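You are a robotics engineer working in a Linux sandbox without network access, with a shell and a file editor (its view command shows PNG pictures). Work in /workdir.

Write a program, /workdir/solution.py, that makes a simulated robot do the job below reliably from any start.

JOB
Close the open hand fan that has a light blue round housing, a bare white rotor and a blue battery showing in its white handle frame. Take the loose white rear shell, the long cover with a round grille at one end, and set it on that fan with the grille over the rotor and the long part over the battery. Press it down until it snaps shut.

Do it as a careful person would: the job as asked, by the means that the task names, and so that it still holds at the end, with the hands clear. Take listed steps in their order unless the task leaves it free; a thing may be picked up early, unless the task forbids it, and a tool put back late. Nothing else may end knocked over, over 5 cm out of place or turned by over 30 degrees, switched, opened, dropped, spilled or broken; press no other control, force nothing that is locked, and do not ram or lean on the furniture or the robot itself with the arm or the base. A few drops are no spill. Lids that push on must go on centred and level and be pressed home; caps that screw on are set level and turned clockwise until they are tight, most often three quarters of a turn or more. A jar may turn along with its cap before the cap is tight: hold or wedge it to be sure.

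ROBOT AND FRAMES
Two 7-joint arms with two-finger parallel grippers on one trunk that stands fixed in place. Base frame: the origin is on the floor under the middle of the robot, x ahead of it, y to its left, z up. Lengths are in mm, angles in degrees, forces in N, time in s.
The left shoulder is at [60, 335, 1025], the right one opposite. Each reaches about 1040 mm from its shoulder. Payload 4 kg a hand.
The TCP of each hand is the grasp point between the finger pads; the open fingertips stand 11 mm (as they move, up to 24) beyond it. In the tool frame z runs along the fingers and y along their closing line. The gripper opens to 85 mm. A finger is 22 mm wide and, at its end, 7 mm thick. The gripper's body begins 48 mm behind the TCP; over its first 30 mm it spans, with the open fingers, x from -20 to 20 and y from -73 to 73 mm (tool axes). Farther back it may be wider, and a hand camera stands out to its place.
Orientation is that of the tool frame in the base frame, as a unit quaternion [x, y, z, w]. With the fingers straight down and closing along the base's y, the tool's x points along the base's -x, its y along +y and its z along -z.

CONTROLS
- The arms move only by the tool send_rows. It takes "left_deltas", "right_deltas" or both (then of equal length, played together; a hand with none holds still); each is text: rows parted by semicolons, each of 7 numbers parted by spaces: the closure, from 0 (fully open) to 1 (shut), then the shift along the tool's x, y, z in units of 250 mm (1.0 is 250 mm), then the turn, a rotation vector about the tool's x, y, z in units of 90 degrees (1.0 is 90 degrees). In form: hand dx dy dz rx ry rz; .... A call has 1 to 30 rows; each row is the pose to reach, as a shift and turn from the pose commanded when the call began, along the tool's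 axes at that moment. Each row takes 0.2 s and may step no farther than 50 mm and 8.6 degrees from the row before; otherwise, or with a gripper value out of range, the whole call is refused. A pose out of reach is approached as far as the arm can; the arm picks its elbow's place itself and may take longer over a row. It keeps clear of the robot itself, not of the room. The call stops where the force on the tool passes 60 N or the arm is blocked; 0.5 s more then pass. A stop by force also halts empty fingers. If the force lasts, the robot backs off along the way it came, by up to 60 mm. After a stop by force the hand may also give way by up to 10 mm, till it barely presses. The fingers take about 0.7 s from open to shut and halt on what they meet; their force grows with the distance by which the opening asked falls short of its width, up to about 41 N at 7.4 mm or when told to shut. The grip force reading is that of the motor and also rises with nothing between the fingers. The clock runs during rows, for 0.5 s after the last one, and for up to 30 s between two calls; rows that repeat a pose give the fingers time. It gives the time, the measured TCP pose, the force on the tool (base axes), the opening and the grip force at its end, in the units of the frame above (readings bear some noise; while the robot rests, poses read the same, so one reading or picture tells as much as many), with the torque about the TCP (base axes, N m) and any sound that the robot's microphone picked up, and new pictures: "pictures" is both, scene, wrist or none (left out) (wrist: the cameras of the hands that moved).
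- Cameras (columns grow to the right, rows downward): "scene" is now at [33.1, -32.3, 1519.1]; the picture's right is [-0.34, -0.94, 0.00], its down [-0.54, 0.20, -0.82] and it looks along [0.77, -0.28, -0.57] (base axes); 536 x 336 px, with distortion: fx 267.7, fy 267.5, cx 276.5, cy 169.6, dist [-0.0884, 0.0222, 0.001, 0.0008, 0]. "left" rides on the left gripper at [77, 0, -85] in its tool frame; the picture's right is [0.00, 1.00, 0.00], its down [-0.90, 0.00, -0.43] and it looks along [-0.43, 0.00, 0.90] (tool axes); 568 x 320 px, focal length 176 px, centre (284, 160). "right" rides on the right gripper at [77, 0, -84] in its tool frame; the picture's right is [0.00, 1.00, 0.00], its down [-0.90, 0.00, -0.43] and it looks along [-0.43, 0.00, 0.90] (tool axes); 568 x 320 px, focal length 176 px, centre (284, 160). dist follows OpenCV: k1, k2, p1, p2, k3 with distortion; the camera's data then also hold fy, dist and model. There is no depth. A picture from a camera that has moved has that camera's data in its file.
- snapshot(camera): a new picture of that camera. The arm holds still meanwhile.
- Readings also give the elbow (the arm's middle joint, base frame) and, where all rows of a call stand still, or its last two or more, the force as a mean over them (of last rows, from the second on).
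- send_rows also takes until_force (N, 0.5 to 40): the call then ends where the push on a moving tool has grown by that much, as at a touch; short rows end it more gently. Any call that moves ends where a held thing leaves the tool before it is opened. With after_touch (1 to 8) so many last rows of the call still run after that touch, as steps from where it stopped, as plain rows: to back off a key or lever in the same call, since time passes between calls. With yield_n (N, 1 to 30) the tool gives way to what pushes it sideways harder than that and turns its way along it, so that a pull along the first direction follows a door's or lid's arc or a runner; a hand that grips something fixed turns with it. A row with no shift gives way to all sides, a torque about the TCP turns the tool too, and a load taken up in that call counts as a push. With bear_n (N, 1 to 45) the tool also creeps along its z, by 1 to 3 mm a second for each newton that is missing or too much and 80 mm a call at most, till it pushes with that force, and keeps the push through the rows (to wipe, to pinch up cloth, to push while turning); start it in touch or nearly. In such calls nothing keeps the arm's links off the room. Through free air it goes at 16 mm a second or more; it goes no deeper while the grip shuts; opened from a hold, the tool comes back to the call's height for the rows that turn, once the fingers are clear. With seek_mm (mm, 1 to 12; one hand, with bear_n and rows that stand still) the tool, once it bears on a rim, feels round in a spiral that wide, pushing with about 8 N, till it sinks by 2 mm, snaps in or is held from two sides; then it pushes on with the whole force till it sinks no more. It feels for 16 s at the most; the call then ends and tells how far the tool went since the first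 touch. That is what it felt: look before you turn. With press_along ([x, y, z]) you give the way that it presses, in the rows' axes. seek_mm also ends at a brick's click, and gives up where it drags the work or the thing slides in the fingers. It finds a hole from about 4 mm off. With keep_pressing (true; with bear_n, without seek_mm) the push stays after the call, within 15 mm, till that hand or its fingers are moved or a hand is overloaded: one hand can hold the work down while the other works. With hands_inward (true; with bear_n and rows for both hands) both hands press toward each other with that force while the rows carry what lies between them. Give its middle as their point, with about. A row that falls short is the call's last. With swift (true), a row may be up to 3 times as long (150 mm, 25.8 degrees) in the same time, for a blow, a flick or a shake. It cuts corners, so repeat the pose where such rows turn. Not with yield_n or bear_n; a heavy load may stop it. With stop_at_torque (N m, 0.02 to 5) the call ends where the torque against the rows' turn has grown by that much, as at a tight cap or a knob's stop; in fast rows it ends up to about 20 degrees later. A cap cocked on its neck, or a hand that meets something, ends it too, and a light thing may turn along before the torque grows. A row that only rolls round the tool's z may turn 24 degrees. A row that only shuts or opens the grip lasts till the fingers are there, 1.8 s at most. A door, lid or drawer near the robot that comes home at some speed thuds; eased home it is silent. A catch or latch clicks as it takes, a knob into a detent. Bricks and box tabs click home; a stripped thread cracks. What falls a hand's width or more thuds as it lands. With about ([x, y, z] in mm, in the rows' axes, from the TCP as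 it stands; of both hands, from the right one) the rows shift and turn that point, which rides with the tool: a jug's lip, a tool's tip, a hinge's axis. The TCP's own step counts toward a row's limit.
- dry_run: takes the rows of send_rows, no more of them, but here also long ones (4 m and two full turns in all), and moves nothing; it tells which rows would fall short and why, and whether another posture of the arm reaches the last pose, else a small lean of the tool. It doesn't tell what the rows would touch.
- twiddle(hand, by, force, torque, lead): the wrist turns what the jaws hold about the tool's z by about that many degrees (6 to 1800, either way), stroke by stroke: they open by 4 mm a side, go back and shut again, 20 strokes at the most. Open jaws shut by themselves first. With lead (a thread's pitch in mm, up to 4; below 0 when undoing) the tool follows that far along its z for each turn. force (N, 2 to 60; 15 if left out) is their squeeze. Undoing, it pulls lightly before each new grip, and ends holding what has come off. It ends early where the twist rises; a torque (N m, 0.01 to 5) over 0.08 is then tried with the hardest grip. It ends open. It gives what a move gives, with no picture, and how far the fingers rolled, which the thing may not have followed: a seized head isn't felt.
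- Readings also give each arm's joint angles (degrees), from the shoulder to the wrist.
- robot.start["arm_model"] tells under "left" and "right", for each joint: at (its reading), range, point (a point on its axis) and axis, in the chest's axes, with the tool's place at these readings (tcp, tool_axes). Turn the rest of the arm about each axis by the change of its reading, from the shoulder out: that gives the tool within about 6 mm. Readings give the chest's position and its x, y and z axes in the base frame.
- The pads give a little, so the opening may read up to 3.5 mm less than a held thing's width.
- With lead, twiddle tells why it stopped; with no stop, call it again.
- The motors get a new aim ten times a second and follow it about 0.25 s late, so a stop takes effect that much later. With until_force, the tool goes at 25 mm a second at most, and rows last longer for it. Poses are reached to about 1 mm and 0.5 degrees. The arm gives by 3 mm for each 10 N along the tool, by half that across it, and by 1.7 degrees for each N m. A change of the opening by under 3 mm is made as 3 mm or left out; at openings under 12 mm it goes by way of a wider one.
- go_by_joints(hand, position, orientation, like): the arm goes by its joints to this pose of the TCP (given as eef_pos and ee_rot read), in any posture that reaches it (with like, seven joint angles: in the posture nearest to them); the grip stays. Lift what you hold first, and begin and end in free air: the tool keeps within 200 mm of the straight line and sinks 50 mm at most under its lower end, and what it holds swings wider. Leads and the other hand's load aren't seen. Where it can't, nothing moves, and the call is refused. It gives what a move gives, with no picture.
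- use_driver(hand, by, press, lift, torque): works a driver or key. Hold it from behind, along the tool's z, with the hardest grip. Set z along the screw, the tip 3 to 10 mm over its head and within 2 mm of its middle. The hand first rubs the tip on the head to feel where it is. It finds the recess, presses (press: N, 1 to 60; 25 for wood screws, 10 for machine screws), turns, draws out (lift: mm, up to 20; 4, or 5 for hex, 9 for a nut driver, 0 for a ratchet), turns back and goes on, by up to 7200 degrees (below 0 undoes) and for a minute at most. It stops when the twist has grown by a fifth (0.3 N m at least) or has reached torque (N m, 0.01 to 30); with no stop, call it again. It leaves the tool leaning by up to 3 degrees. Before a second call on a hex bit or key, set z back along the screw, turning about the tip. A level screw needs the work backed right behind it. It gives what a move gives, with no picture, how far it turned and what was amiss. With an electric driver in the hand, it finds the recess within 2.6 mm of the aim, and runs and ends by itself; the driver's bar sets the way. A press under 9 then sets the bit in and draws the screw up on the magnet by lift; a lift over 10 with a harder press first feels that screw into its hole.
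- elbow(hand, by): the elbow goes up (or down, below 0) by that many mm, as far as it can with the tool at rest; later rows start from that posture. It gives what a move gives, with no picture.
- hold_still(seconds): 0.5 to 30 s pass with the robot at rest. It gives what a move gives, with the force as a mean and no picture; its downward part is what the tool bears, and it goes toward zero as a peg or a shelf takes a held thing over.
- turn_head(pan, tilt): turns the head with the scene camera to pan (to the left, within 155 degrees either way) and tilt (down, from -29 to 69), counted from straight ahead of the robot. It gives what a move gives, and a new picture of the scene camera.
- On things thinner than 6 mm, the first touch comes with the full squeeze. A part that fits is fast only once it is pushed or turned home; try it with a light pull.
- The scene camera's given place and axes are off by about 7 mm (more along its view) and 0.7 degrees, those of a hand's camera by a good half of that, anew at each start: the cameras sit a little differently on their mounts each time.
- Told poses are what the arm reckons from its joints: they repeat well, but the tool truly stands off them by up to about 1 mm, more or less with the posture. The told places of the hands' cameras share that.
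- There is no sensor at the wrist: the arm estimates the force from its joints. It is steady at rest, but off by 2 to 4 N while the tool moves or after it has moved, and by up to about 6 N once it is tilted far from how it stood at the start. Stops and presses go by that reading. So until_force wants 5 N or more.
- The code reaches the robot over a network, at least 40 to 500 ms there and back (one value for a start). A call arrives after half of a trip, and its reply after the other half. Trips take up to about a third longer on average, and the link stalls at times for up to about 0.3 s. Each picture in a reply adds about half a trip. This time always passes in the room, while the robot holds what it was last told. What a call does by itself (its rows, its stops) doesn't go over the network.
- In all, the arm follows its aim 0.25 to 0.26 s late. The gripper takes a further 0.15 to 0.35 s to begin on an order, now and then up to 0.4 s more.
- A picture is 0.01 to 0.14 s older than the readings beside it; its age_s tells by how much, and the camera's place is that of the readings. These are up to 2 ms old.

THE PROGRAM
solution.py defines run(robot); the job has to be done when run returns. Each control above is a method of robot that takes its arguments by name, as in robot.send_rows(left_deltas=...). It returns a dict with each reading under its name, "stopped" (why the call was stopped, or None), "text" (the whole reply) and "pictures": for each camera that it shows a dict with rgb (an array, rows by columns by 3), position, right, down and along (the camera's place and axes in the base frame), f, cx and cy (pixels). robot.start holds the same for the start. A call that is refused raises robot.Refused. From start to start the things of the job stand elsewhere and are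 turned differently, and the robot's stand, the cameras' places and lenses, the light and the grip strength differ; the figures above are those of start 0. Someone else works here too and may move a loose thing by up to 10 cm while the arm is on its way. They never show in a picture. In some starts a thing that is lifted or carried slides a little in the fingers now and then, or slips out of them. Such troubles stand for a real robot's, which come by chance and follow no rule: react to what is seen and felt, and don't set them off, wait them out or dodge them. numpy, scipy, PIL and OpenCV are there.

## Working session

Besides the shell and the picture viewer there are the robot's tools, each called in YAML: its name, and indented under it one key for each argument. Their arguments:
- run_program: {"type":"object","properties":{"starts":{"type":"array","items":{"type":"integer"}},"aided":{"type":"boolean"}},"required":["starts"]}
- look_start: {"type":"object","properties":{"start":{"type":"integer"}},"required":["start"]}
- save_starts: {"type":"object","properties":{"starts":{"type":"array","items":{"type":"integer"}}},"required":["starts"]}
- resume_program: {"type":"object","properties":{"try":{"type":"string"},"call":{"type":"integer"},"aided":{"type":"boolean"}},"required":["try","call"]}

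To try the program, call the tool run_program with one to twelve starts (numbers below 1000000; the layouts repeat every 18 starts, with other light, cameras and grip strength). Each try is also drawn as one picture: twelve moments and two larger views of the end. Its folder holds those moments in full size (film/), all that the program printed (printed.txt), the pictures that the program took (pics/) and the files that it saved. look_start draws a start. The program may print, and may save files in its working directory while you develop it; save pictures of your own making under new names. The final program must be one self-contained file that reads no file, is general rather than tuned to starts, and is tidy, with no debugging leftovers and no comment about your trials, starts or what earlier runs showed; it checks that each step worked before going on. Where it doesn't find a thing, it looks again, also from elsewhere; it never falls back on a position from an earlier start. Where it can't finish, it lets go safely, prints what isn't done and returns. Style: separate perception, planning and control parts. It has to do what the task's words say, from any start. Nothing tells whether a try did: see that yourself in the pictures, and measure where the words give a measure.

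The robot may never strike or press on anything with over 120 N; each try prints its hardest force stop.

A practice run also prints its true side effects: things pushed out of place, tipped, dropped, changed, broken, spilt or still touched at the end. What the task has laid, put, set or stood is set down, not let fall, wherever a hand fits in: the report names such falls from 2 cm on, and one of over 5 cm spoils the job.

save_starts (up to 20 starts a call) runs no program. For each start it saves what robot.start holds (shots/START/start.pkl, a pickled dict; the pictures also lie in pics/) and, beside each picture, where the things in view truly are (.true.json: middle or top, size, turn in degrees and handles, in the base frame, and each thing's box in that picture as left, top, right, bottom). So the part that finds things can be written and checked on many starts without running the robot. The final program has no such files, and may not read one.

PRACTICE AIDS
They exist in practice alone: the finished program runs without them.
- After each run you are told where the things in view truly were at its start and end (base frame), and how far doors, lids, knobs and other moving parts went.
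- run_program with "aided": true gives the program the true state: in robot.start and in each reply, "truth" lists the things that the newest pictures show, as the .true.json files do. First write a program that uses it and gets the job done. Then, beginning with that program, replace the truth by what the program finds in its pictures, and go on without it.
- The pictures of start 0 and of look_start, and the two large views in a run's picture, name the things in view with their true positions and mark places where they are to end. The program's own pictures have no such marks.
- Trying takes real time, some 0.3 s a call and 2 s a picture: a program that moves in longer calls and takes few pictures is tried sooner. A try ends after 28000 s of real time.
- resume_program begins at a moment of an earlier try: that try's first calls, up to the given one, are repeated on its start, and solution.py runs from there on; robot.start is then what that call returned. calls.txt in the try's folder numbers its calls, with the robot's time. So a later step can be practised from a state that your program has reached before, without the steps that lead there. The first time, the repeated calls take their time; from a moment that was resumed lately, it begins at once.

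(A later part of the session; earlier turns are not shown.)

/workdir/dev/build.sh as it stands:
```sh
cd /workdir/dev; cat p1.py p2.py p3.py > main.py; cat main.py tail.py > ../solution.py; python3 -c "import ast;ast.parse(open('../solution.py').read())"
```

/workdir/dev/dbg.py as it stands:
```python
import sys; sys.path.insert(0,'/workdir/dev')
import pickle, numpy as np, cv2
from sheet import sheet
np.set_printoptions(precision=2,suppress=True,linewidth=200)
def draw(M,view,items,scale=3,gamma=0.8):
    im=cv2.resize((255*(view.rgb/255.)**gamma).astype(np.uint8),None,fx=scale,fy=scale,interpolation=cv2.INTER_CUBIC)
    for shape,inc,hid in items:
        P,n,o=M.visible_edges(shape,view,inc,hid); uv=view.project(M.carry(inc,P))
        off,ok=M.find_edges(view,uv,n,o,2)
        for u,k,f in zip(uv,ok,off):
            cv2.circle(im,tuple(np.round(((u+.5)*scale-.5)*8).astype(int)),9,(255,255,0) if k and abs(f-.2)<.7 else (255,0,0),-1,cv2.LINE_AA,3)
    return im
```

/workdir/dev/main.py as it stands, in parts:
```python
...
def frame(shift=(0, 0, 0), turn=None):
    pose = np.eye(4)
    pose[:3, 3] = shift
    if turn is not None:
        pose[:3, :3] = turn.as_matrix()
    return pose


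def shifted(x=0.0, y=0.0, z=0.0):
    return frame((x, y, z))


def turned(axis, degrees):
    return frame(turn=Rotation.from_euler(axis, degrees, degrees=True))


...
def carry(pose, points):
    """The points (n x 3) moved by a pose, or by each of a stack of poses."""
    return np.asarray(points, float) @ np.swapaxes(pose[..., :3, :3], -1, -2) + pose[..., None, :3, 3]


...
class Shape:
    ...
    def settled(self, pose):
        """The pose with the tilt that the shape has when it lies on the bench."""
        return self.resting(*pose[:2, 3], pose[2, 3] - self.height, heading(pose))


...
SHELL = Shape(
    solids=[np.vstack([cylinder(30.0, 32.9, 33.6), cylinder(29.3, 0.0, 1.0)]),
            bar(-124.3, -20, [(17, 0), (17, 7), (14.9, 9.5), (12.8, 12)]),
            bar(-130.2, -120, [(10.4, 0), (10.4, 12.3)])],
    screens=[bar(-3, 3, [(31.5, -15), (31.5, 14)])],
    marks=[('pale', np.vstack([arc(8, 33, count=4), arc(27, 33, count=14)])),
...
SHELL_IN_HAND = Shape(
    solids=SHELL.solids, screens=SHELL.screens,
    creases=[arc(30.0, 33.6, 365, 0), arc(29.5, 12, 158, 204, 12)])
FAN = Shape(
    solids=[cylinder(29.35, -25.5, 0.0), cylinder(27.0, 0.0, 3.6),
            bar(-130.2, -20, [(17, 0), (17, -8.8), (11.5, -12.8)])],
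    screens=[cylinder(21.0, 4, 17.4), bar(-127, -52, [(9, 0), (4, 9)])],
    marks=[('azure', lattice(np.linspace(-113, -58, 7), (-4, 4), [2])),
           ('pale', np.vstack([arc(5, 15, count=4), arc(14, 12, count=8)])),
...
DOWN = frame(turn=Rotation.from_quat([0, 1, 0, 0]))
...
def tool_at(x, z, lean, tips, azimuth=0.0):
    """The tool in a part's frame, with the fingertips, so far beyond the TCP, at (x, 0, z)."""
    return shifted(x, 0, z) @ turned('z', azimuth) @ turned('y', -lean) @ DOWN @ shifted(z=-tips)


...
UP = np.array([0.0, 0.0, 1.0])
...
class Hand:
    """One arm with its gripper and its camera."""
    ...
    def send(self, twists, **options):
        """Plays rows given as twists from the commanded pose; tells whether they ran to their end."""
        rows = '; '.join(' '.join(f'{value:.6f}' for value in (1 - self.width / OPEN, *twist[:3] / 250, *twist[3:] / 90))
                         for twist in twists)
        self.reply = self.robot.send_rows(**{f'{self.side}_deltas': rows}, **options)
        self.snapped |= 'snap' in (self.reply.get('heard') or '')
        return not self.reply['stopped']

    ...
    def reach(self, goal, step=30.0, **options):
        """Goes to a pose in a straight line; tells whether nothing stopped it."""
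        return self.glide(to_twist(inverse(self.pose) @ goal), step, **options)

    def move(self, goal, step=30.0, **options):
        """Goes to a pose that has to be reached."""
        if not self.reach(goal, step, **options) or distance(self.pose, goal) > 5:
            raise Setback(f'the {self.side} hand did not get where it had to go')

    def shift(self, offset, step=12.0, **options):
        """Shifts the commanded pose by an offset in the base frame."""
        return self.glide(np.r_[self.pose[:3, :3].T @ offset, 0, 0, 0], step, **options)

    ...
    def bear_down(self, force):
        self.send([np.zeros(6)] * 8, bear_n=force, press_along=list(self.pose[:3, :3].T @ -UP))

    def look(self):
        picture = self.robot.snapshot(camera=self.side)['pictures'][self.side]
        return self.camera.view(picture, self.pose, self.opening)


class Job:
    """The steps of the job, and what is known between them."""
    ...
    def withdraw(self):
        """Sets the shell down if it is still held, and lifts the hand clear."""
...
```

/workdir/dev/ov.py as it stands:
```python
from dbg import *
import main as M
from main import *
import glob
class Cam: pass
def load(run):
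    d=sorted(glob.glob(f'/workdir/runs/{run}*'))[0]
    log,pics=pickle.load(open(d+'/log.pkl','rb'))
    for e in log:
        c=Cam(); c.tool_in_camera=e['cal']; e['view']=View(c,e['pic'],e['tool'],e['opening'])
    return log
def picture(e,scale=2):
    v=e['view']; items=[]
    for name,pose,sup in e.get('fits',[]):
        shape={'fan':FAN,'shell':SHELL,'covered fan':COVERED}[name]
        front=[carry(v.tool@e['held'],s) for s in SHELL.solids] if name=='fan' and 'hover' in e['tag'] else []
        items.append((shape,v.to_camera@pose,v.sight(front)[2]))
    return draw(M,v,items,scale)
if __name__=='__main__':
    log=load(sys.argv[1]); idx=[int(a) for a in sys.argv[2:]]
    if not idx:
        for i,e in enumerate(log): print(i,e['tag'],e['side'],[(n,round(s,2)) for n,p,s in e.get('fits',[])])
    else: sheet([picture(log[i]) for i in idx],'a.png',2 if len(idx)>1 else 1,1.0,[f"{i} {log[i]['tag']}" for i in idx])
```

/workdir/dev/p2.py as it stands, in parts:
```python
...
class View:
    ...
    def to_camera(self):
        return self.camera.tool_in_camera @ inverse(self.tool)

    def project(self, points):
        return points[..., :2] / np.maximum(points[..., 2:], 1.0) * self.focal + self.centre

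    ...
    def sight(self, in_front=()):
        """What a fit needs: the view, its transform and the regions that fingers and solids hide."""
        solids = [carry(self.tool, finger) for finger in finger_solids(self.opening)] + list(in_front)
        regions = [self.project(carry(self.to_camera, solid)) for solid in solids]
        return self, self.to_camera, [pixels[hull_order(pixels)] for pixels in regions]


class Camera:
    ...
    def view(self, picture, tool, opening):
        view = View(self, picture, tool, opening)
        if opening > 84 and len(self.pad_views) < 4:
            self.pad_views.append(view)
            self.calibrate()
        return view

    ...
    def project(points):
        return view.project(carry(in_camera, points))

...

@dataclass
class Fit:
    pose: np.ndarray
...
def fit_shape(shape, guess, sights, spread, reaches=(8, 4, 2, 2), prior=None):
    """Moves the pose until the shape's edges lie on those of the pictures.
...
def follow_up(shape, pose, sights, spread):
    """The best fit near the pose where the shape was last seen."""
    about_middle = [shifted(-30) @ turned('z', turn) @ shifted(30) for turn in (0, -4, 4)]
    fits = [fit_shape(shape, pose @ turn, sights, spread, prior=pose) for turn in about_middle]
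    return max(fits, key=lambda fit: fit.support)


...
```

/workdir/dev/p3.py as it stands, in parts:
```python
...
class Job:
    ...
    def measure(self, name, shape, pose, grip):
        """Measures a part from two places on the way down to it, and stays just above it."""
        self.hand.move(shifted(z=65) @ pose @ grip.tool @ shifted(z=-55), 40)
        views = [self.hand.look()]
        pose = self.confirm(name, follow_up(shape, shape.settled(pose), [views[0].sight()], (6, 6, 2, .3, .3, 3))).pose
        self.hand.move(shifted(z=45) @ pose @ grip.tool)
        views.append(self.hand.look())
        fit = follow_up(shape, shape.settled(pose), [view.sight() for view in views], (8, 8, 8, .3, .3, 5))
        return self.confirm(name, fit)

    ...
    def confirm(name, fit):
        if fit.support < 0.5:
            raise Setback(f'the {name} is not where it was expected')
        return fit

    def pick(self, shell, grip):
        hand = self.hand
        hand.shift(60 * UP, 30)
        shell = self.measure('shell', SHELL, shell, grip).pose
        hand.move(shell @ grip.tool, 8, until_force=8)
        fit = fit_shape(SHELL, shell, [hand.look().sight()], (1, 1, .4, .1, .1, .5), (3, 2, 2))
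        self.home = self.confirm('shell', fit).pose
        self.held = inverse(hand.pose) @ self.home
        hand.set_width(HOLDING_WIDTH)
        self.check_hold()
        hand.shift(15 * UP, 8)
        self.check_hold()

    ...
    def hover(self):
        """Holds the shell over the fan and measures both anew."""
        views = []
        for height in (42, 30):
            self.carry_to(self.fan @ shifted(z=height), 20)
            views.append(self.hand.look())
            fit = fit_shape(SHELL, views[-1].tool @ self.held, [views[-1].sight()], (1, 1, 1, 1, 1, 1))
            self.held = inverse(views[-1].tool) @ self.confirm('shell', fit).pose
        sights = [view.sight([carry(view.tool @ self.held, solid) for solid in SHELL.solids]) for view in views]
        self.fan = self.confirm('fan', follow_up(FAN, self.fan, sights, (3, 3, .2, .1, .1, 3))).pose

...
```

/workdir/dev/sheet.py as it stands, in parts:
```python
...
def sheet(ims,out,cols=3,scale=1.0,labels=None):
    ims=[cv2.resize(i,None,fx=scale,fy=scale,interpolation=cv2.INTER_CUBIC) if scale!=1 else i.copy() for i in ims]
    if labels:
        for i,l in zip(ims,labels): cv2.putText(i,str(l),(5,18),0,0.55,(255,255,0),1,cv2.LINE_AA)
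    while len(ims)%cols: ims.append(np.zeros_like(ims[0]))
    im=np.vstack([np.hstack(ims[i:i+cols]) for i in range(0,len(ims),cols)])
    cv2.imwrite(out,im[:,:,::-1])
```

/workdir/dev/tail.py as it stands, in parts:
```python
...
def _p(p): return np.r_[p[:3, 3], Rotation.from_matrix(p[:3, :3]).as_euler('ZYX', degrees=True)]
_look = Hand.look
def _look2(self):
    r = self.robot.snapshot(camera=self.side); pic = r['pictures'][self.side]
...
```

```bash
cd /workdir/dev && python3 - <<'E'
s=open('tail.py').read()
s=s.replace("self.reply.get('heard') or '')\n","self.reply.get('heard') or '', _truth(self.reply))\n")
s=s.replace("_look = Hand.look\n","""def _truth(r):
    t = {x['name']: x for x in r.get('truth') or []}
    return ' '.join(f"{n[-5:]}{[int(c) for c in t[n]['centre']]}{t[n]['yaw'] + 90:.0f}/{t[n]['tilt']}" for n in ('handle frame', 'rear shell') if n in t)
def _resume(robot, name, side):
    import glob
    log, pics = pickle.load(open(glob.glob(f'/workdir/runs/{name}*/log.pkl')[0], 'rb'))
    robot.start['pictures'] = pics
    job = Job(robot); job.hand = job.hands[side]; job.bench = 760
    for s, h in job.hands.items():
        e = [e for e in log if e['side'] == s][-1]
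        h.camera.tool_in_camera = e['cal']; h.camera.pad_views = [None] * 4
    return job, log
def _observe(job):
    h = job.hands['left' if job.hand.side == 'right' else 'right']; s = 1 if h.side == 'left' else -1
    if s > 0: p, t = carry(job.fan, [(-130, 170, 45), (-45, 0, 5)])
    else: p, t = carry(job.fan, [(-190, -120, 75), (-45, 0, 5)])
    d = t - p; az = np.degrees(np.arctan2(d[1], d[0])); lean = np.degrees(np.arctan2(np.hypot(d[0], d[1]), -d[2])) - 25.5 + 22
    P = frame(p) @ turned('z', az) @ turned('y', -lean) @ DOWN @ shifted(-77, 0, 85)
    h.reach(shifted(z=80) @ P); h.reach(P, 15); return h
_look = Hand.look
""")
open('tail.py','w').write(s)
E
cat > x1.py <<'E'

def _run(robot):
    job,log=_resume(robot,'019_start3','left'); hand=job.hand
    job.fan=log[-1]['fits'][0][1]
    hand.width=0
    hand.shift(25*UP)
    hand.move(shifted(z=12)@job.fan@tool_at(-15,37.5,20,24),12)
    hand.look()
    hand.shift(-22*UP,2,until_force=5)
    for f in (12,16,19,22,25,28,32):
        hand.bear_down(f)
        if hand.snapped: break
    hand.look()
    job.withdraw()
E
cat main.py tail.py x1.py > ../solution.py
```

```text
(no output)
```

resume_program:
  try: "019_start3"
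  call: 36
  aided: true

```text
start 3: the program ran to its end; ended at 81 s after 14 calls; force stops 0; side effects: none; picture: runs/021_start3/film.png
truly, at the start (base frame, mm): handle frame middle [786.0, -22.0, 781.0], turned -88.0 degrees; rear shell middle [733.0, 170.0, 779.0], turned -90.0 degrees; box lid middle [746.0, -361.0, 881.0], turned to 100.0 degrees (shut 0.0, open 170.0); driver lever middle [831.0, 353.0, 802.0], turned to -0.0 degrees (shut 0.0, open 7.0); packed fan box middle [746.0, -205.0, 799.0], turned -90.0 degrees; electric screwdriver middle [822.0, 350.0, 778.0], turned -71.0 degrees; battery cell middle [751.0, -23.0, 777.0], turned -88.0 degrees; empty fan box middle [746.0, -315.0, 799.0], turned -90.0 degrees
truly, at the end (base frame, mm): handle frame middle [792.0, -25.0, 781.0], turned -88.0 degrees; rear shell middle [788.0, -25.0, 795.0], turned -87.0 degrees; open hand fan middle [844.0, -23.0, 776.0], turned -88.0 degrees; charger switch middle [969.0, -62.0, 787.0], turned to -0.0 degrees (shut 0.0, open 20.0); packed fan box middle [746.0, -205.0, 799.0], turned -90.0 degrees; rubber stamp middle [906.0, -185.0, 798.0], turned -90.0 degrees; cell charger middle [995.0, -40.0, 780.0], turned -90.0 degrees; cell charger cord middle [1066.0, 0.0, 769.0]; box lid middle [746.0, -361.0, 881.0], turned to 100.0 degrees (shut 0.0, open 170.0); second left small parts cabinet drawer middle [1075.0, -185.0, 935.0], slid to 0.0 (shut 0.0, open 125.0); third left small parts cabinet drawer middle [1075.0, -185.0, 862.0], slid to 0.0 (shut 0.0, open 125.0); top left small parts cabinet drawer middle [1075.0, -185.0, 1008.0], slid to 0.0 (shut 0.0, open 125.0); empty fan box middle [746.0, -315.0, 799.0], turned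 -90.0 degrees; bottom left small parts cabinet drawer middle [1075.0, -185.0, 789.0], slid to 0.0 (shut 0.0, open 125.0); air speed tester middle [1054.0, 192.0, 778.0], turned -90.0 degrees; second second small parts cabinet drawer middle [1075.0, -282.0, 935.0], slid to 0.0 (shut 0.0, open 125.0)
truly, parts that move: box lid turns from 0 (shut) to 170 (open) degrees: 100 at the start, 100 to 100 on the way, 100 at the end; driver lever turns from 0 (shut) to 7 (open) degrees: -0 at the start, -0 to -0 on the way, -0 at the end; third left small parts cabinet drawer slides from 0 (shut) to 125 (open) mm: 0 at the start, 0 to 0 on the way, 0 at the end; bottom left small parts cabinet drawer slides from 0 (shut) to 125 (open) mm: 0 at the start, 0 to 0 on the way, 0 at the end; second left small parts cabinet drawer slides from 0 (shut) to 125 (open) mm: 0 at the start, 0 to 0 on the way, 0 at the end; top left small parts cabinet drawer slides from 0 (shut) to 125 (open) mm: 0 at the start, 0 to 0 on the way, 0 at the end; third second small parts cabinet drawer slides from 0 (shut) to 125 (open) mm: 0 at the start, 0 to 0 on the way, 0 at the end; fan rotor turns from 0 (shut) to 360 (open) degrees: -0.1 at the start, -0.2 to -0.1 on the way, -0.1 at the end
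```

```bash
cd /workdir && cut -c1-190 runs/021*/trace.txt
```

```text
   56.5  l [775.6 -22.5 857.1] F [0.8 0.4 0.9] o 0.0 22.5   frame[786, -22, 781]2/7 shell[782, -22, 795]2/9
   58.1  l [801.9 -20.6 858.3] F [ 0.4 -0.1 -0.3] o 0.0 22.0   frame[786, -22, 781]2/7 shell[782, -22, 795]2/9
   60.6  l [802.5 -21.1 849. ] F [-0.2 -0.8  1.2] o 0.0 22.2 stopped in row 9 (left hand): the force on the tool changed   frame[786, -22, 780]2/7 shell[783, -22, 795]2/9
   62.8  l [804.4 -21.3 848.6] F [-1.2 -0.5 11.7] o 0.0 20.0   frame[787, -22, 781]2/6 shell[784, -22, 795]2/7
   65.1  l [804.2 -21.9 848.1] F [-1.7  0.3 16.1] o 0.0 20.4   frame[788, -22, 781]2/6 shell[784, -23, 795]2/8
   67.3  l [804.9 -22.4 848.2] F [-1.5  0.1 19.1] o 0.0 20.0   frame[789, -23, 780]2/7 shell[785, -24, 795]2/8
   69.5  l [806.1 -22.3 848.1] F [-2.8  0.5 21.8] o 0.0 20.0   frame[790, -23, 781]2/6 shell[786, -24, 795]2/8
   71.7  l [806.5 -22.8 847.9] F [-3.2  0.8 24.8] o 0.0 20.2   frame[790, -24, 780]2/6 shell[787, -24, 795]2/8
   74.4  l [808.6 -23.  849. ] F [-0.1  0.2  3.1] o 0.0 22.7 stopped in row 8 (left hand): the arm was blocked; the comma  frame[792, -24, 781]2/5 shell[789, -25, 796]2/7
   76.6  l [813.7 -24.2 848.1] F [-4.2  3.2 29. ] o 0.0 20.3   frame[794, -25, 783]3/1 shell[793, -26, 797]3/3
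   78.8 withdraw l [812.1 -24.6 926.8] F [-0.7  0.1 -0.6] o 0.0 22.1   frame[792, -25, 781]2/7 shell[788, -25, 795]3/9
   81.4 withdraw l [812.2 -24.4 926.8] F [-0.8  0.1 -0.6] o 85.1 0.0   frame[792, -25, 781]2/7 shell[788, -25, 795]3/9
```

```bash
cd /workdir/dev && python3 - <<'E'
s=open('p2.py').read()
s=s.replace('''@dataclass
class Scene:''','''def fit_in_hand(view, held):
    """The held shell, which may have swung about the line between the pads since it was last seen."""
    fits = [fit_shape(SHELL_IN_HAND, view.tool @ turned('y', swing) @ held, [view.sight()], (2, 2, 2, 2, 2, 2))
            for swing in (0, -8, 8, -16, 16)]
    return max(fits, key=lambda fit: fit.support + 0.05 * (fit is fits[0]))


@dataclass
class Scene:''')
open('p2.py','w').write(s)
s=open('p3.py').read()
s=s.replace("""        pose = self.confirm(name, follow_up(shape, shape.settled(pose), [views[0].sight()], (6, 6, 2, .3, .3, 3))).pose
""","")
s=s.replace("""fit_shape(SHELL, shell, [hand.look().sight()], (1, 1, .4, .1, .1, .5), (3, 2, 2))""","""fit_shape(SHELL_IN_HAND, shell, [hand.look().sight()], (1, 1, .4, .2, .2, .5), (4, 2, 2))""")
s=s.replace("""fit_shape(SHELL, views[-1].tool @ self.held, [views[-1].sight()], (1, 1, 1, 1, 1, 1))""","fit_in_hand(views[-1], self.held)")
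open('p3.py','w').write(s)
s=open('ov.py').read()
s=s.replace("""        front=""","""        if name=='shell' and 'measure' not in e['tag']: shape=SHELL_IN_HAND
        front=""")
open('ov.py','w').write(s)
E
sh build.sh
```

```text
(no output)
```

run_program:
  starts: [2,3]
  aided: true

```text
start 2: the program ran to its end; ended at 69 s after 40 calls; force stops 0; side effects: none; picture: runs/022_start2/film.png
truly, at the start (base frame, mm): handle frame middle [786.0, -72.0, 781.0], turned -88.0 degrees; battery cell middle [751.0, -73.0, 777.0], turned -88.0 degrees; packed fan box middle [810.0, -255.0, 799.0], turned -90.0 degrees; rear shell middle [733.0, 120.0, 779.0], turned -90.0 degrees; fan rotor middle [836.0, -70.0, 796.0], turned to 0.0 degrees (shut 0.0, open 360.0); box lid middle [810.0, -411.0, 881.0], turned to 100.0 degrees (shut 0.0, open 170.0); open hand fan middle [838.0, -70.0, 776.0], turned -88.0 degrees; empty fan box middle [810.0, -365.0, 799.0], turned -90.0 degrees; driver lever middle [831.0, 303.0, 802.0], turned to -0.0 degrees (shut 0.0, open 7.0); electric screwdriver middle [822.0, 300.0, 778.0], turned -71.0 degrees
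truly, at the end (base frame, mm): handle frame middle [788.0, -72.0, 781.0], turned -88.0 degrees; rear shell middle [787.0, -71.0, 793.0], turned -88.0 degrees; fan rotor middle [837.0, -70.0, 796.0], turned to 0.7 degrees (shut 0.0, open 360.0); battery cell middle [753.0, -73.0, 777.0], turned -88.0 degrees; open hand fan middle [840.0, -70.0, 776.0], turned -88.0 degrees; packed fan box middle [810.0, -255.0, 799.0], turned -90.0 degrees; charger switch middle [969.0, -112.0, 787.0], turned to -0.0 degrees (shut 0.0, open 20.0); cell charger middle [995.0, -90.0, 780.0], turned -90.0 degrees; rubber stamp middle [970.0, -235.0, 798.0], turned -90.0 degrees; empty fan box middle [810.0, -365.0, 799.0], turned -90.0 degrees; cell charger cord middle [1066.0, -50.0, 769.0]; second left small parts cabinet drawer middle [1075.0, -235.0, 935.0], slid to 0.0 (shut 0.0, open 125.0); third left small parts cabinet drawer middle [1075.0, -235.0, 862.0], slid to 0.0 (shut 0.0, open 125.0); box lid middle [810.0, -411.0, 881.0], turned to 100.0 degrees (shut 0.0, open 170.0); cell charger plug middle [1112.0, -10.0, 830.0], turned -90.0 degrees; bottom left small parts cabinet drawer middle [1075.0, -235.0, 789.0], slid to 0.0 (shut 0.0, open 125.0)
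truly, parts that move: fan rotor turns from 0 (shut) to 360 (open) degrees: 0 at the start, 0 to 0.7 on the way, 0.7 at the end; box lid turns from 0 (shut) to 170 (open) degrees: 100 at the start, 100 to 100 on the way, 100 at the end; driver lever turns from 0 (shut) to 7 (open) degrees: -0 at the start, -0 to -0 on the way, -0 at the end; charger switch turns from 0 (shut) to 20 (open) degrees: -0 at the start, -0 to -0 on the way, -0 at the end; top left small parts cabinet drawer slides from 0 (shut) to 125 (open) mm: 0 at the start, 0 to 0 on the way, 0 at the end; second left small parts cabinet drawer slides from 0 (shut) to 125 (open) mm: 0 at the start, 0 to 0 on the way, 0 at the end; third left small parts cabinet drawer slides from 0 (shut) to 125 (open) mm: 0 at the start, 0 to 0 on the way, 0 at the end; bottom left small parts cabinet drawer slides from 0 (shut) to 125 (open) mm: 0 at the start, 0 to 0 on the way, 0 at the end
The shell has snapped shut on the fan.

start 3: the program ran to its end; ended at 69 s after 42 calls; force stops 0; side effects: none; picture: runs/022_start3/film.png
truly, at the start (base frame, mm): handle frame middle [786.0, -22.0, 781.0], turned -88.0 degrees; rear shell middle [733.0, 170.0, 779.0], turned -90.0 degrees; box lid middle [746.0, -361.0, 881.0], turned to 100.0 degrees (shut 0.0, open 170.0); driver lever middle [831.0, 353.0, 802.0], turned to -0.0 degrees (shut 0.0, open 7.0); packed fan box middle [746.0, -205.0, 799.0], turned -90.0 degrees; electric screwdriver middle [822.0, 350.0, 778.0], turned -71.0 degrees; battery cell middle [751.0, -23.0, 777.0], turned -88.0 degrees; empty fan box middle [746.0, -315.0, 799.0], turned -90.0 degrees
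truly, at the end (base frame, mm): handle frame middle [791.0, -24.0, 781.0], turned -87.0 degrees; rear shell middle [791.0, -25.0, 793.0], turned -87.0 degrees; open hand fan middle [843.0, -22.0, 776.0], turned -87.0 degrees; packed fan box middle [746.0, -205.0, 799.0], turned -90.0 degrees; charger switch middle [969.0, -62.0, 787.0], turned to -0.0 degrees (shut 0.0, open 20.0); rubber stamp middle [906.0, -185.0, 798.0], turned -90.0 degrees; cell charger middle [995.0, -40.0, 780.0], turned -90.0 degrees; box lid middle [746.0, -361.0, 881.0], turned to 100.0 degrees (shut 0.0, open 170.0); empty fan box middle [746.0, -315.0, 799.0], turned -90.0 degrees; cell charger cord middle [1066.0, 0.0, 769.0]; second left small parts cabinet drawer middle [1075.0, -185.0, 935.0], slid to 0.0 (shut 0.0, open 125.0); third left small parts cabinet drawer middle [1075.0, -185.0, 862.0], slid to 0.0 (shut 0.0, open 125.0); cell charger plug middle [1112.0, 40.0, 830.0], turned -90.0 degrees; top left small parts cabinet drawer middle [1075.0, -185.0, 1008.0], slid to 0.0 (shut 0.0, open 125.0); bottom left small parts cabinet drawer middle [1075.0, -185.0, 789.0], slid to 0.0 (shut 0.0, open 125.0); air speed tester middle [1054.0, 192.0, 778.0], turned -90.0 degrees
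truly, parts that move: box lid turns from 0 (shut) to 170 (open) degrees: 100 at the start, 100 to 100 on the way, 100 at the end; driver lever turns from 0 (shut) to 7 (open) degrees: -0 at the start, -0 to -0 on the way, -0 at the end; fan rotor turns from 0 (shut) to 360 (open) degrees: 0 at the start, -0.1 to 0 on the way, -0.1 at the end; top left small parts cabinet drawer slides from 0 (shut) to 125 (open) mm: 0 at the start, 0 to 0 on the way, 0 at the end; second left small parts cabinet drawer slides from 0 (shut) to 125 (open) mm: 0 at the start, 0 to 0 on the way, 0 at the end; top second small parts cabinet drawer slides from 0 (shut) to 125 (open) mm: 0 at the start, 0 to 0 on the way, 0 at the end; charger switch turns from 0 (shut) to 20 (open) degrees: -0 at the start, -0 to -0 on the way, -0 at the end; third left small parts cabinet drawer slides from 0 (shut) to 125 (open) mm: 0 at the start, 0 to 0 on the way, 0 at the end
The shell has snapped shut on the fan.
```

```bash
cd /workdir && for d in runs/022*; do cut -c1-210 $d/trace.txt | sed -n '/FIT pick.measure/,$p' | sed 's/stopped in row . (.* hand): //'; done
```

```text
FIT pick.measure shell [782.8 119.2 775.    0.5  -5.6   0.1] 0.99 
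   21.5 pick r [771.2 114.2 799.1] F [ 0.  -0.8  0.9] o 85.2 0.0   frame[786, -72, 781]2/7 shell[733, 120, 779]0/6
FIT pick shell [783.6 118.8 774.2  -0.2  -6.7   0. ] 0.9 
   24.1 pick r [-49.3 190.9  -6.9  -0.    1.6  -2. ] F [ 0.5 -1.   1.4] o 57.2 6.7   frame[786, -72, 781]2/7 shell[733, 120, 779]0/6
   25.4 pick r [-46.8 190.5   7.6   0.1   1.6  -1.9] F [ 0.7 -1.4 -0.4] o 57.2 6.5   frame[786, -72, 781]2/7 shell[733, 120, 793]0/6
   27.1 set_on_fan r [-41.3 190.4  48.6   0.1   1.6  -1.9] F [ 0.2 -0.6 -2.1] o 57.2 6.2   frame[786, -72, 781]2/7 shell[733, 120, 835]0/6
   30.1 set_on_fan.hover r [ 0.5 -0.  41.3  0.3  0.   0. ] F [-0.6 -1.6 -0.7] o 57.2 6.2   frame[786, -72, 781]2/7 shell[783, -73, 830]4/10
FIT set_on_fan.hover shell [835.  -69.3 829.8   3.8 -11.2   1.1] 0.73 [ 2.8  1.1 -0.8  1.4 -3.4  2. ]
   31.6 set_on_fan.hover r [ 0.  -0.  30.3  0.  -0.2  0.3] F [ 0.5 -1.3 -0.4] o 59.2 10.9   frame[786, -72, 781]2/7 shell[781, -72, 823]2/7
FIT set_on_fan.hover shell [831.8 -70.7 819.7   2.   -7.6  -0.2] 0.78 [-1.3 -0.2  0.6  0.1  0.5 -0.1]
FIT set_on_fan.hover fan [837.1 -70.4 789.3   1.7  -7.8  -0.3] 1.0 [-0.1  0.1  0.1 -0.   0.  -0. ]
   33.5 set_on_fan r [-0.4  3.  19.6 -4.3  0.1  0. ] F [-0.1 -1.4 -0.4] o 59.6 12.2   frame[786, -72, 781]2/7 shell[783, -67, 812]1/9
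   39.4 set_on_fan r [-0.4 -0.3  8.1  0.4  0.2 -0.3] F [ 0.6 -1.2 -0.4] o 59.6 12.2   frame[786, -73, 781]3/7 shell[785, -71, 801]2/7
   41.7 set_on_fan r [ 1.  -0.3  3.7 -0.1 -0.3 -0.1] F [ 0.7 -2.5  2.3] o 59.2 11.7   frame[786, -74, 781]3/7 shell[785, -72, 798]2/5
   43.5 set_on_fan r [824.3 -74.9 815.8] F [-0.7 -1.3 -1.7] o 75.6 0.0   frame[786, -74, 781]3/7 shell[785, -73, 797]2/4
   45.4 set_on_fan r [824.  -74.3 861.1] F [ 0.5 -0.6  0.5] o 75.6 0.0   frame[786, -74, 781]3/7 shell[785, -73, 797]2/4
   47.6 square_up r [729.  -74.2 857.4] F [ 0.5 -1.8 -0.8] o 60.4 0.0   frame[786, -74, 781]3/7 shell[785, -73, 797]2/4
FIT square_up covered fan [834.7 -71.8 789.7   1.8  -4.3   0.2] 0.77 [-2.4 -1.4  0.7  0.5  3.5  0.1]
   51.4 square_up r [736.1 -75.3 797.3] F [-1.2 -0.6 -0.6] o 60.4 0.1   frame[786, -74, 781]3/7 shell[785, -73, 797]2/4
   53.4 square_up r [735.9 -74.8 797.3] F [-0.6 -2.   0.1] o 34.0 18.2   frame[786, -72, 781]2/7 shell[786, -72, 797]2/5
   55.2 square_up r [-90.3  -0.4 -12.7  -2.1   6.  -25.8] F [-0.6 -1.2  0.1] o 55.2 0.1   frame[786, -72, 781]2/7 shell[785, -72, 793]1/7
   57.1 square_up r [-87.   -0.3  32.1  -2.1   6.  -25.8] F [ 0.3  0.3 -0.5] o 55.2 0.1   frame[786, -72, 781]2/7 shell[785, -72, 793]1/7
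   58.8 press r [778.7 -73.9 835.5] F [ 1.   1.6 -1.3] o 0.0 16.2   frame[786, -72, 781]2/7 shell[785, -72, 793]1/7
   61.8 press r [779.4 -73.6 820.8] F [-1.1 -0.9 -1.3] o 0.0 16.7 stopped in row 11 (right hand): the force on the tool change  frame[786, -72, 780]2/7 shell[785, -72, 793]1/7
   64.1 press r [780.8 -72.7 820.1] F [-5.5 -3.5 17.6] o 0.0 17.3  snap frame[787, -72, 780]2/7 shell[787, -71, 793]1/7
The shell has snapped shut on the fan.
   66.4 withdraw r [780.8 -72.9 939.5] F [ 0.7 -1.1 -0.9] o 0.0 16.0   frame[788, -72, 781]2/7 shell[787, -71, 793]2/7
   68.7 withdraw r [780.9 -73.1 939.6] F [ 0.6 -1.  -0.8] o 85.2 0.1   frame[788, -72, 781]2/7 shell[787, -71, 793]2/7
FIT pick.measure shell [783.4 169.6 774.6  -0.1  -5.5  -0.2] 0.99 
   19.7 pick l [772.7 173.9 798.6] F [-0.3 -0.2  1.4] o 85.1 0.0   frame[786, -22, 781]2/7 shell[733, 170, 779]0/6
FIT pick shell [784.1 169.6 774.5   0.1  -6.2   0. ] 0.96 
   22.1 pick l [-45.6 192.4 -11.   -0.6   1.6  -2.5] F [-0.8  0.5  0.7] o 57.1 6.3   frame[786, -22, 781]2/7 shell[732, 170, 779]0/6
   23.4 pick l [-43.3 192.2   4.2  -0.6   1.6  -2.5] F [1.9 1.  0.4] o 57.1 6.1   frame[786, -22, 781]2/7 shell[733, 170, 794]0/6
   25.0 set_on_fan l [-37.5 192.7  46.3  -0.6   1.6  -2.5] F [ 1.5  0.8 -0.5] o 57.1 6.2   frame[786, -22, 781]2/7 shell[733, 170, 836]0/6
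   27.8 set_on_fan.hover l [-0.2 -0.4 42.6 -0.1 -0.  -0.1] F [ 0.5  0.7 -0.8] o 57.1 5.8   frame[786, -22, 781]2/7 shell[779, -23, 835]3/8
FIT set_on_fan.hover shell [830.5 -20.4 832.8   2.1  -7.7   0.7] 0.65 [ 0.2  0.8 -0.   0.6 -0.1 -0.4]
   29.3 set_on_fan.hover l [ 0.7 -0.2 30.3 -0.2  0.2  0.1] F [-0.4  0.  -1.2] o 59.1 10.8   frame[786, -22, 781]2/7 shell[781, -24, 824]3/8
FIT set_on_fan.hover shell [832.5 -21.1 821.    3.6  -7.5  -0.2] 0.83 [-0.2 -0.3  0.4 -0.1 -0.2  0.9]
FIT set_on_fan.hover fan [836.  -20.6 790.6   2.6  -7.6   0.2] 0.96 [-0.1 -0.2  0.   0.   0.   0. ]
   30.9 set_on_fan l [-0.8 -2.4 20.2  4.2 -0.2  0. ] F [ 1.  -0.6  0.7] o 59.7 13.6   frame[786, -22, 781]2/7 shell[781, -26, 813]3/9
   36.7 set_on_fan l [-0.  -0.   7.6 -0.   0.2 -0.1] F [0.6 1.6 1.1] o 59.7 13.5   frame[786, -22, 781]2/7 shell[783, -23, 801]2/7
   38.9 set_on_fan l [ 0.9  0.2  1.8 -0.   0.1 -0.1] F [1.2 2.  2.8] o 59.7 13.9   frame[786, -22, 781]2/6 shell[785, -22, 795]2/7
   40.7 set_on_fan l [823.6 -17.2 815.2] F [1.4 1.6 0.7] o 75.6 0.0   frame[786, -22, 781]2/7 shell[784, -23, 795]2/9
   42.5 set_on_fan l [824.1 -17.3 859.8] F [ 0.8  0.  -1.4] o 75.6 0.1   frame[786, -22, 781]2/7 shell[784, -23, 795]2/9
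   44.5 square_up l [728.6 -25.3 859.1] F [ 1.7 -0.5  1.2] o 60.7 0.1   frame[786, -22, 781]2/7 shell[784, -23, 795]2/9
FIT square_up covered fan [835.1 -21.1 790.8   1.8  -7.8   0.9] 0.82 [-0.9 -0.4  0.3  0.6 -0.3 -0.7]
   48.2 square_up l [735.4 -25.4 792.9] F [ 0.2 -0.4  1.1] o 60.7 0.0   frame[786, -22, 781]2/7 shell[784, -23, 795]2/9
   49.9 square_up l [735.6 -25.3 793.3] F [ 0.6 -0.4  2.9] o 34.0 17.1   frame[786, -23, 781]3/7 shell[784, -23, 795]2/9
   51.5 square_up l [-92.8   0.3 -11.2   2.8   9.2  27.7] F [0.6 0.8 0.8] o 55.1 0.0   frame[786, -23, 781]3/7 shell[784, -23, 795]2/9
   53.3 square_up l [-86.6   1.   33.5   2.8   9.2  27.7] F [ 0.7 -0.3 -0.2] o 55.1 0.1   frame[786, -23, 781]3/7 shell[784, -23, 795]2/9
   54.9 press l [776.5 -23.9 833.5] F [-0.5 -0.1 -0.2] o 0.0 22.5   frame[786, -23, 781]3/7 shell[784, -23, 795]2/9
   57.3 press l [776.5 -24.2 822.8] F [ 0.4 -0.2  2.7] o 0.0 20.1 the force on the tool changed   frame[786, -22, 780]3/7 shell[784, -23, 795]2/9
   59.5 press l [778.9 -25.5 820.7] F [-2.7  3.7 19.5] o 0.0 19.6   frame[787, -23, 780]3/7 shell[788, -24, 793]3/8
   61.7 press l [780.4 -26.4 820.3] F [-4.6  4.4 27.7] o 0.0 19.8   frame[789, -24, 780]3/7 shell[789, -25, 793]3/8
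   63.9 press l [782.  -26.8 819.7] F [-6.3  4.6 34.2] o 0.0 19.4  snap frame[791, -25, 780]3/7 shell[791, -25, 793]3/7
The shell has snapped shut on the fan.
   66.3 withdraw l [781.3 -25.2 925.1] F [ 1.3  0.8 -0.5] o 0.0 22.6   frame[791, -24, 781]3/7 shell[791, -25, 793]3/7
   68.7 withdraw l [781.4 -25.1 925.3] F [ 1.3  1.  -0.5] o 85.1 0.1   frame[791, -24, 781]3/7 shell[791, -25, 793]3/7
```

```bash
cd /workdir/dev && tail -n 7 ../runs/022_start2/calls.txt | cut -c1-60; tail -n 9 ../runs/022_start3/calls.txt | cut -c1-60
cat > x1.py <<'E'

def _run(robot):
    side='right' if robot.start['right_opening']<5 else 'left'
    job,log=_resume(robot,'022_start2' if side=='right' else '022_start3',side); hand=job.hand
    job.fan=FAN.settled(log[-1]['fits'][0][1])
    hand.width=0
    o=_observe(job); o.look()
    hand.shift(-22*UP,2,until_force=5)
    for f in (6,9,12,15,18,21,24,27,30,33,36,39):
        hand.bear_down(f); 
        if f in (9,18,27): o.look()
        if hand.snapped: break
    o.look()
E
cat main.py tail.py x1.py > ../solution.py
```

```text
34 55.2 s send_rows
35 57.1 s send_rows
36 58.8 s send_rows
37 61.8 s send_rows
38 64.1 s send_rows
39 66.4 s send_rows
40 68.7 s send_rows
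34 51.5 s send_rows
35 53.3 s send_rows
36 54.9 s send_rows
37 57.3 s send_rows
38 59.5 s send_rows
39 61.7 s send_rows
40 63.9 s send_rows
41 66.3 s send_rows
42 68.7 s send_rows
```

resume_program:
  try: "022_start2"
  call: 36
  aided: true

```text
start 2: the program ran to its end; ended at 81 s after 12 calls; force stops 0; side effects: shell is still touched; picture: runs/023_start2/film.png
truly, at the start (base frame, mm): handle frame middle [786.0, -72.0, 781.0], turned -88.0 degrees; battery cell middle [751.0, -73.0, 777.0], turned -88.0 degrees; packed fan box middle [810.0, -255.0, 799.0], turned -90.0 degrees; rear shell middle [733.0, 120.0, 779.0], turned -90.0 degrees; fan rotor middle [836.0, -70.0, 796.0], turned to 0.0 degrees (shut 0.0, open 360.0); box lid middle [810.0, -411.0, 881.0], turned to 100.0 degrees (shut 0.0, open 170.0); open hand fan middle [838.0, -70.0, 776.0], turned -88.0 degrees; empty fan box middle [810.0, -365.0, 799.0], turned -90.0 degrees; driver lever middle [831.0, 303.0, 802.0], turned to -0.0 degrees (shut 0.0, open 7.0); electric screwdriver middle [822.0, 300.0, 778.0], turned -71.0 degrees
truly, at the end (base frame, mm): handle frame middle [789.0, -71.0, 780.0], turned -88.0 degrees; rear shell middle [789.0, -71.0, 793.0], turned -89.0 degrees; open hand fan middle [841.0, -70.0, 776.0], turned -88.0 degrees; packed fan box middle [810.0, -255.0, 799.0], turned -90.0 degrees; charger switch middle [969.0, -112.0, 787.0], turned to -0.0 degrees (shut 0.0, open 20.0); cell charger middle [995.0, -90.0, 780.0], turned -90.0 degrees; rubber stamp middle [970.0, -235.0, 798.0], turned -90.0 degrees; cell charger cord middle [1066.0, -50.0, 769.0]; empty fan box middle [810.0, -365.0, 799.0], turned -90.0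 degrees; electric screwdriver middle [822.0, 300.0, 778.0], turned -71.0 degrees; driver lever middle [831.0, 303.0, 802.0], turned to -0.0 degrees (shut 0.0, open 7.0); cell charger plug middle [1112.0, -10.0, 830.0], turned -90.0 degrees; air speed tester middle [1054.0, 142.0, 778.0], turned -90.0 degrees; bottom left small parts cabinet drawer middle [1075.0, -235.0, 789.0], slid to 0.0 (shut 0.0, open 125.0); third left small parts cabinet drawer middle [1075.0, -235.0, 862.0], slid to 0.0 (shut 0.0, open 125.0); box lid middle [810.0, -411.0, 881.0], turned to 100.0 degrees (shut 0.0, open 170.0)
truly, parts that move: fan rotor turns from 0 (shut) to 360 (open) degrees: 0 at the start, 0 to 0.7 on the way, 0.7 at the end; box lid turns from 0 (shut) to 170 (open) degrees: 100 at the start, 100 to 100 on the way, 100 at the end; driver lever turns from 0 (shut) to 7 (open) degrees: -0 at the start, -0 to -0 on the way, -0 at the end; charger switch turns from 0 (shut) to 20 (open) degrees: -0 at the start, -0 to -0 on the way, -0 at the end; top left small parts cabinet drawer slides from 0 (shut) to 125 (open) mm: 0 at the start, 0 to 0 on the way, 0 at the end; second left small parts cabinet drawer slides from 0 (shut) to 125 (open) mm: 0 at the start, 0 to 0 on the way, 0 at the end; third left small parts cabinet drawer slides from 0 (shut) to 125 (open) mm: 0 at the start, 0 to 0 on the way, 0 at the end; bottom left small parts cabinet drawer slides from 0 (shut) to 125 (open) mm: 0 at the start, 0 to 0 on the way, 0 at the end
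```

resume_program:
  try: "022_start3"
  call: 36
  aided: true

```text
start 3: the program ran to its end; ended at 91 s after 20 calls; force stops 1, the hardest at 60 N; side effects: shell is still touched; picture: runs/024_start3/film.png
truly, at the start (base frame, mm): handle frame middle [786.0, -22.0, 781.0], turned -88.0 degrees; rear shell middle [733.0, 170.0, 779.0], turned -90.0 degrees; box lid middle [746.0, -361.0, 881.0], turned to 100.0 degrees (shut 0.0, open 170.0); driver lever middle [831.0, 353.0, 802.0], turned to -0.0 degrees (shut 0.0, open 7.0); packed fan box middle [746.0, -205.0, 799.0], turned -90.0 degrees; electric screwdriver middle [822.0, 350.0, 778.0], turned -71.0 degrees; battery cell middle [751.0, -23.0, 777.0], turned -88.0 degrees; empty fan box middle [746.0, -315.0, 799.0], turned -90.0 degrees
truly, at the end (base frame, mm): handle frame middle [797.0, -28.0, 780.0], turned -88.0 degrees; rear shell middle [797.0, -27.0, 793.0], turned -88.0 degrees; battery cell middle [762.0, -29.0, 777.0], turned -88.0 degrees; fan button middle [811.0, -45.0, 781.0], slid to -0.0 (shut 0.0, open 1.0); open hand fan middle [849.0, -26.0, 776.0], turned -88.0 degrees; packed fan box middle [746.0, -205.0, 799.0], turned -90.0 degrees; charger switch middle [969.0, -62.0, 787.0], turned to -0.0 degrees (shut 0.0, open 20.0); cell charger middle [995.0, -40.0, 780.0], turned -90.0 degrees; rubber stamp middle [906.0, -185.0, 798.0], turned -90.0 degrees; empty fan box middle [746.0, -315.0, 799.0], turned -90.0 degrees; cell charger cord middle [1066.0, 0.0, 769.0]; box lid middle [746.0, -361.0, 881.0], turned to 100.0 degrees (shut 0.0, open 170.0); air speed tester middle [1054.0, 192.0, 778.0], turned -90.0 degrees; cell charger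 plug middle [1112.0, 40.0, 830.0], turned -90.0 degrees; bottom left small parts cabinet drawer middle [1075.0, -185.0, 789.0], slid to 0.0 (shut 0.0, open 125.0); third left small parts cabinet drawer middle [1075.0, -185.0, 862.0], slid to 0.0 (shut 0.0, open 125.0)
truly, parts that move: box lid turns from 0 (shut) to 170 (open) degrees: 100 at the start, 100 to 100 on the way, 100 at the end; driver lever turns from 0 (shut) to 7 (open) degrees: -0 at the start, -0 to -0 on the way, -0 at the end; fan rotor turns from 0 (shut) to 360 (open) degrees: 0 at the start, -0.1 to 0 on the way, -0.1 at the end; top left small parts cabinet drawer slides from 0 (shut) to 125 (open) mm: 0 at the start, 0 to 0 on the way, 0 at the end; second left small parts cabinet drawer slides from 0 (shut) to 125 (open) mm: 0 at the start, 0 to 0 on the way, 0 at the end; top second small parts cabinet drawer slides from 0 (shut) to 125 (open) mm: 0 at the start, 0 to 0 on the way, 0 at the end; third left small parts cabinet drawer slides from 0 (shut) to 125 (open) mm: 0 at the start, 0 to 0 on the way, 0 at the end; bottom left small parts cabinet drawer slides from 0 (shut) to 125 (open) mm: 0 at the start, 0 to 0 on the way, 0 at the end
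```

```bash
cd /workdir && for d in runs/023* runs/024*; do cut -c1-210 $d/trace.txt | sed 's/stopped in row .* hand): //'; done; cd dev; cat > t14.py <<'E'
from ov import *
ims=[]
for r in sys.argv[1:]:
    log=load(r); idx=[0,1,len(log)-2,len(log)-1]
    for i in idx:
        e=log[i]; v=e['view']; c=v.project(carry(v.to_camera@e['fan'],[(-45,0,5)]))[0].astype(int)
        ims.append(cv2.resize(v.rgb[max(c[1]-55,0):max(c[1]-55,0)+110,c[0]-110:c[0]+110].astype(np.uint8),None,fx=4,fy=4,interpolation=cv2.INTER_CUBIC)[::-1,::-1].copy())
sheet(ims,'a.png',2)
E
python3 t14.py 023 024
```

```text
   63.0  l [744.8   8.  955.3] F [ 1.   0.2 -3.9] o 85.2 0.1   frame[786, -72, 781]2/7 shell[785, -72, 793]1/7
   65.2  l [743.8   7.6 875.3] F [ 2.9  2.4 -2.6] o 85.2 0.0   frame[786, -72, 781]2/7 shell[785, -72, 793]1/7
   68.5  r [779.4 -73.  820.8] F [-0.3 -1.4  0.7] o 0.0 17.3 the force on the tool change  frame[786, -72, 780]2/7 shell[785, -72, 793]2/7
   70.8  r [779.3 -73.1 820.4] F [-2.  -0.3  6. ] o 0.0 16.9   frame[786, -72, 780]2/7 shell[786, -72, 793]2/7
   73.1  r [779.5 -73.1 820.3] F [-1.1 -0.1  8.9] o 0.0 16.9   frame[787, -72, 780]2/7 shell[786, -72, 793]2/7
   75.8  r [780.4 -72.8 820.1] F [-2.1 -0.5 12. ] o 0.0 16.7   frame[787, -72, 780]2/7 shell[787, -72, 793]1/7
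   78.1  r [780.9 -72.6 819.9] F [-1.9 -0.7 14.7] o 0.0 16.9   frame[788, -72, 780]2/7 shell[787, -71, 793]1/7
   80.4  r [781.6 -72.5 820.1] F [-2.  -1.2 18.5] o 0.0 17.0  snap frame[789, -72, 780]2/7 shell[788, -71, 793]1/7
   58.9  r [720.3 -85.8 966. ] F [-8.4 -9.9  4.4] o 85.1 0.1   frame[786, -22, 781]3/7 shell[786, -22, 793]2/7
   61.0  r [717.1 -79.3 923.2] F [-0.8 -3.   1.2] o 85.5 0.0 the force on the tool passed  snap frame[788, -19, 782]2/11 shell[787, -18, 794]2/11
   62.6  l [784.3  -6.7 821.3] F [1.7 2.9 2.4] o 0.0 21.8 the force on the tool changed   frame[788, -21, 781]2/8 shell[787, -20, 793]2/8
   64.8  l [783.3  -6.9 820.8] F [2.3 3.7 5.8] o 0.0 21.9   frame[787, -21, 781]2/8 shell[787, -20, 793]2/8
   67.0  l [783.3  -7.3 820.6] F [1.4 4.2 8.9] o 0.0 22.1   frame[787, -22, 781]2/7 shell[787, -21, 793]2/8
   69.4  l [784.   -7.9 820.6] F [ 0.3  4.8 11.8] o 0.0 22.0   frame[788, -22, 781]2/7 shell[788, -21, 793]2/7
   71.6  l [784.5  -7.8 820.5] F [-1.   4.9 14.6] o 0.0 22.2   frame[788, -22, 781]2/8 shell[788, -21, 793]2/8
   73.8  l [785.   -8.  820.1] F [-0.9  5.2 17.9] o 0.0 22.7   frame[789, -23, 781]2/8 shell[789, -22, 793]2/8
   76.1  l [785.8  -8.2 819.8] F [-0.4  4.8 19.3] o 0.0 22.3   frame[790, -23, 781]2/8 shell[789, -22, 793]2/8
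   78.3  l [786.2  -8.1 819.5] F [-3.1  5.8 23.8] o 0.0 21.9   frame[790, -23, 781]2/8 shell[790, -23, 793]2/8
   80.5  l [787.3  -8.6 818.9] F [-2.   5.5 26.6] o 0.0 21.8   frame[791, -24, 781]2/8 shell[791, -23, 793]2/8
   82.9  l [788.4  -8.9 818.8] F [-3.4  6.1 30.1] o 0.0 22.8   frame[792, -25, 780]2/8 shell[792, -24, 793]2/8
   85.1  l [788.9  -9.2 818.4] F [-2.9  5.7 33.3] o 0.0 22.2   frame[793, -25, 781]2/8 shell[793, -24, 793]2/8
   88.3  l [789.7  -7.1 817.7] F [-1.7  3.   3.5] o 0.0 22.2 the arm was blocked (hand on t  frame[794, -26, 781]2/7 shell[794, -26, 793]2/7
   90.3  l [793.4  -5.8 813. ] F [-10.   10.2  32.3] o 0.0 21.9   frame[797, -28, 780]2/7 shell[796, -27, 793]2/7
```

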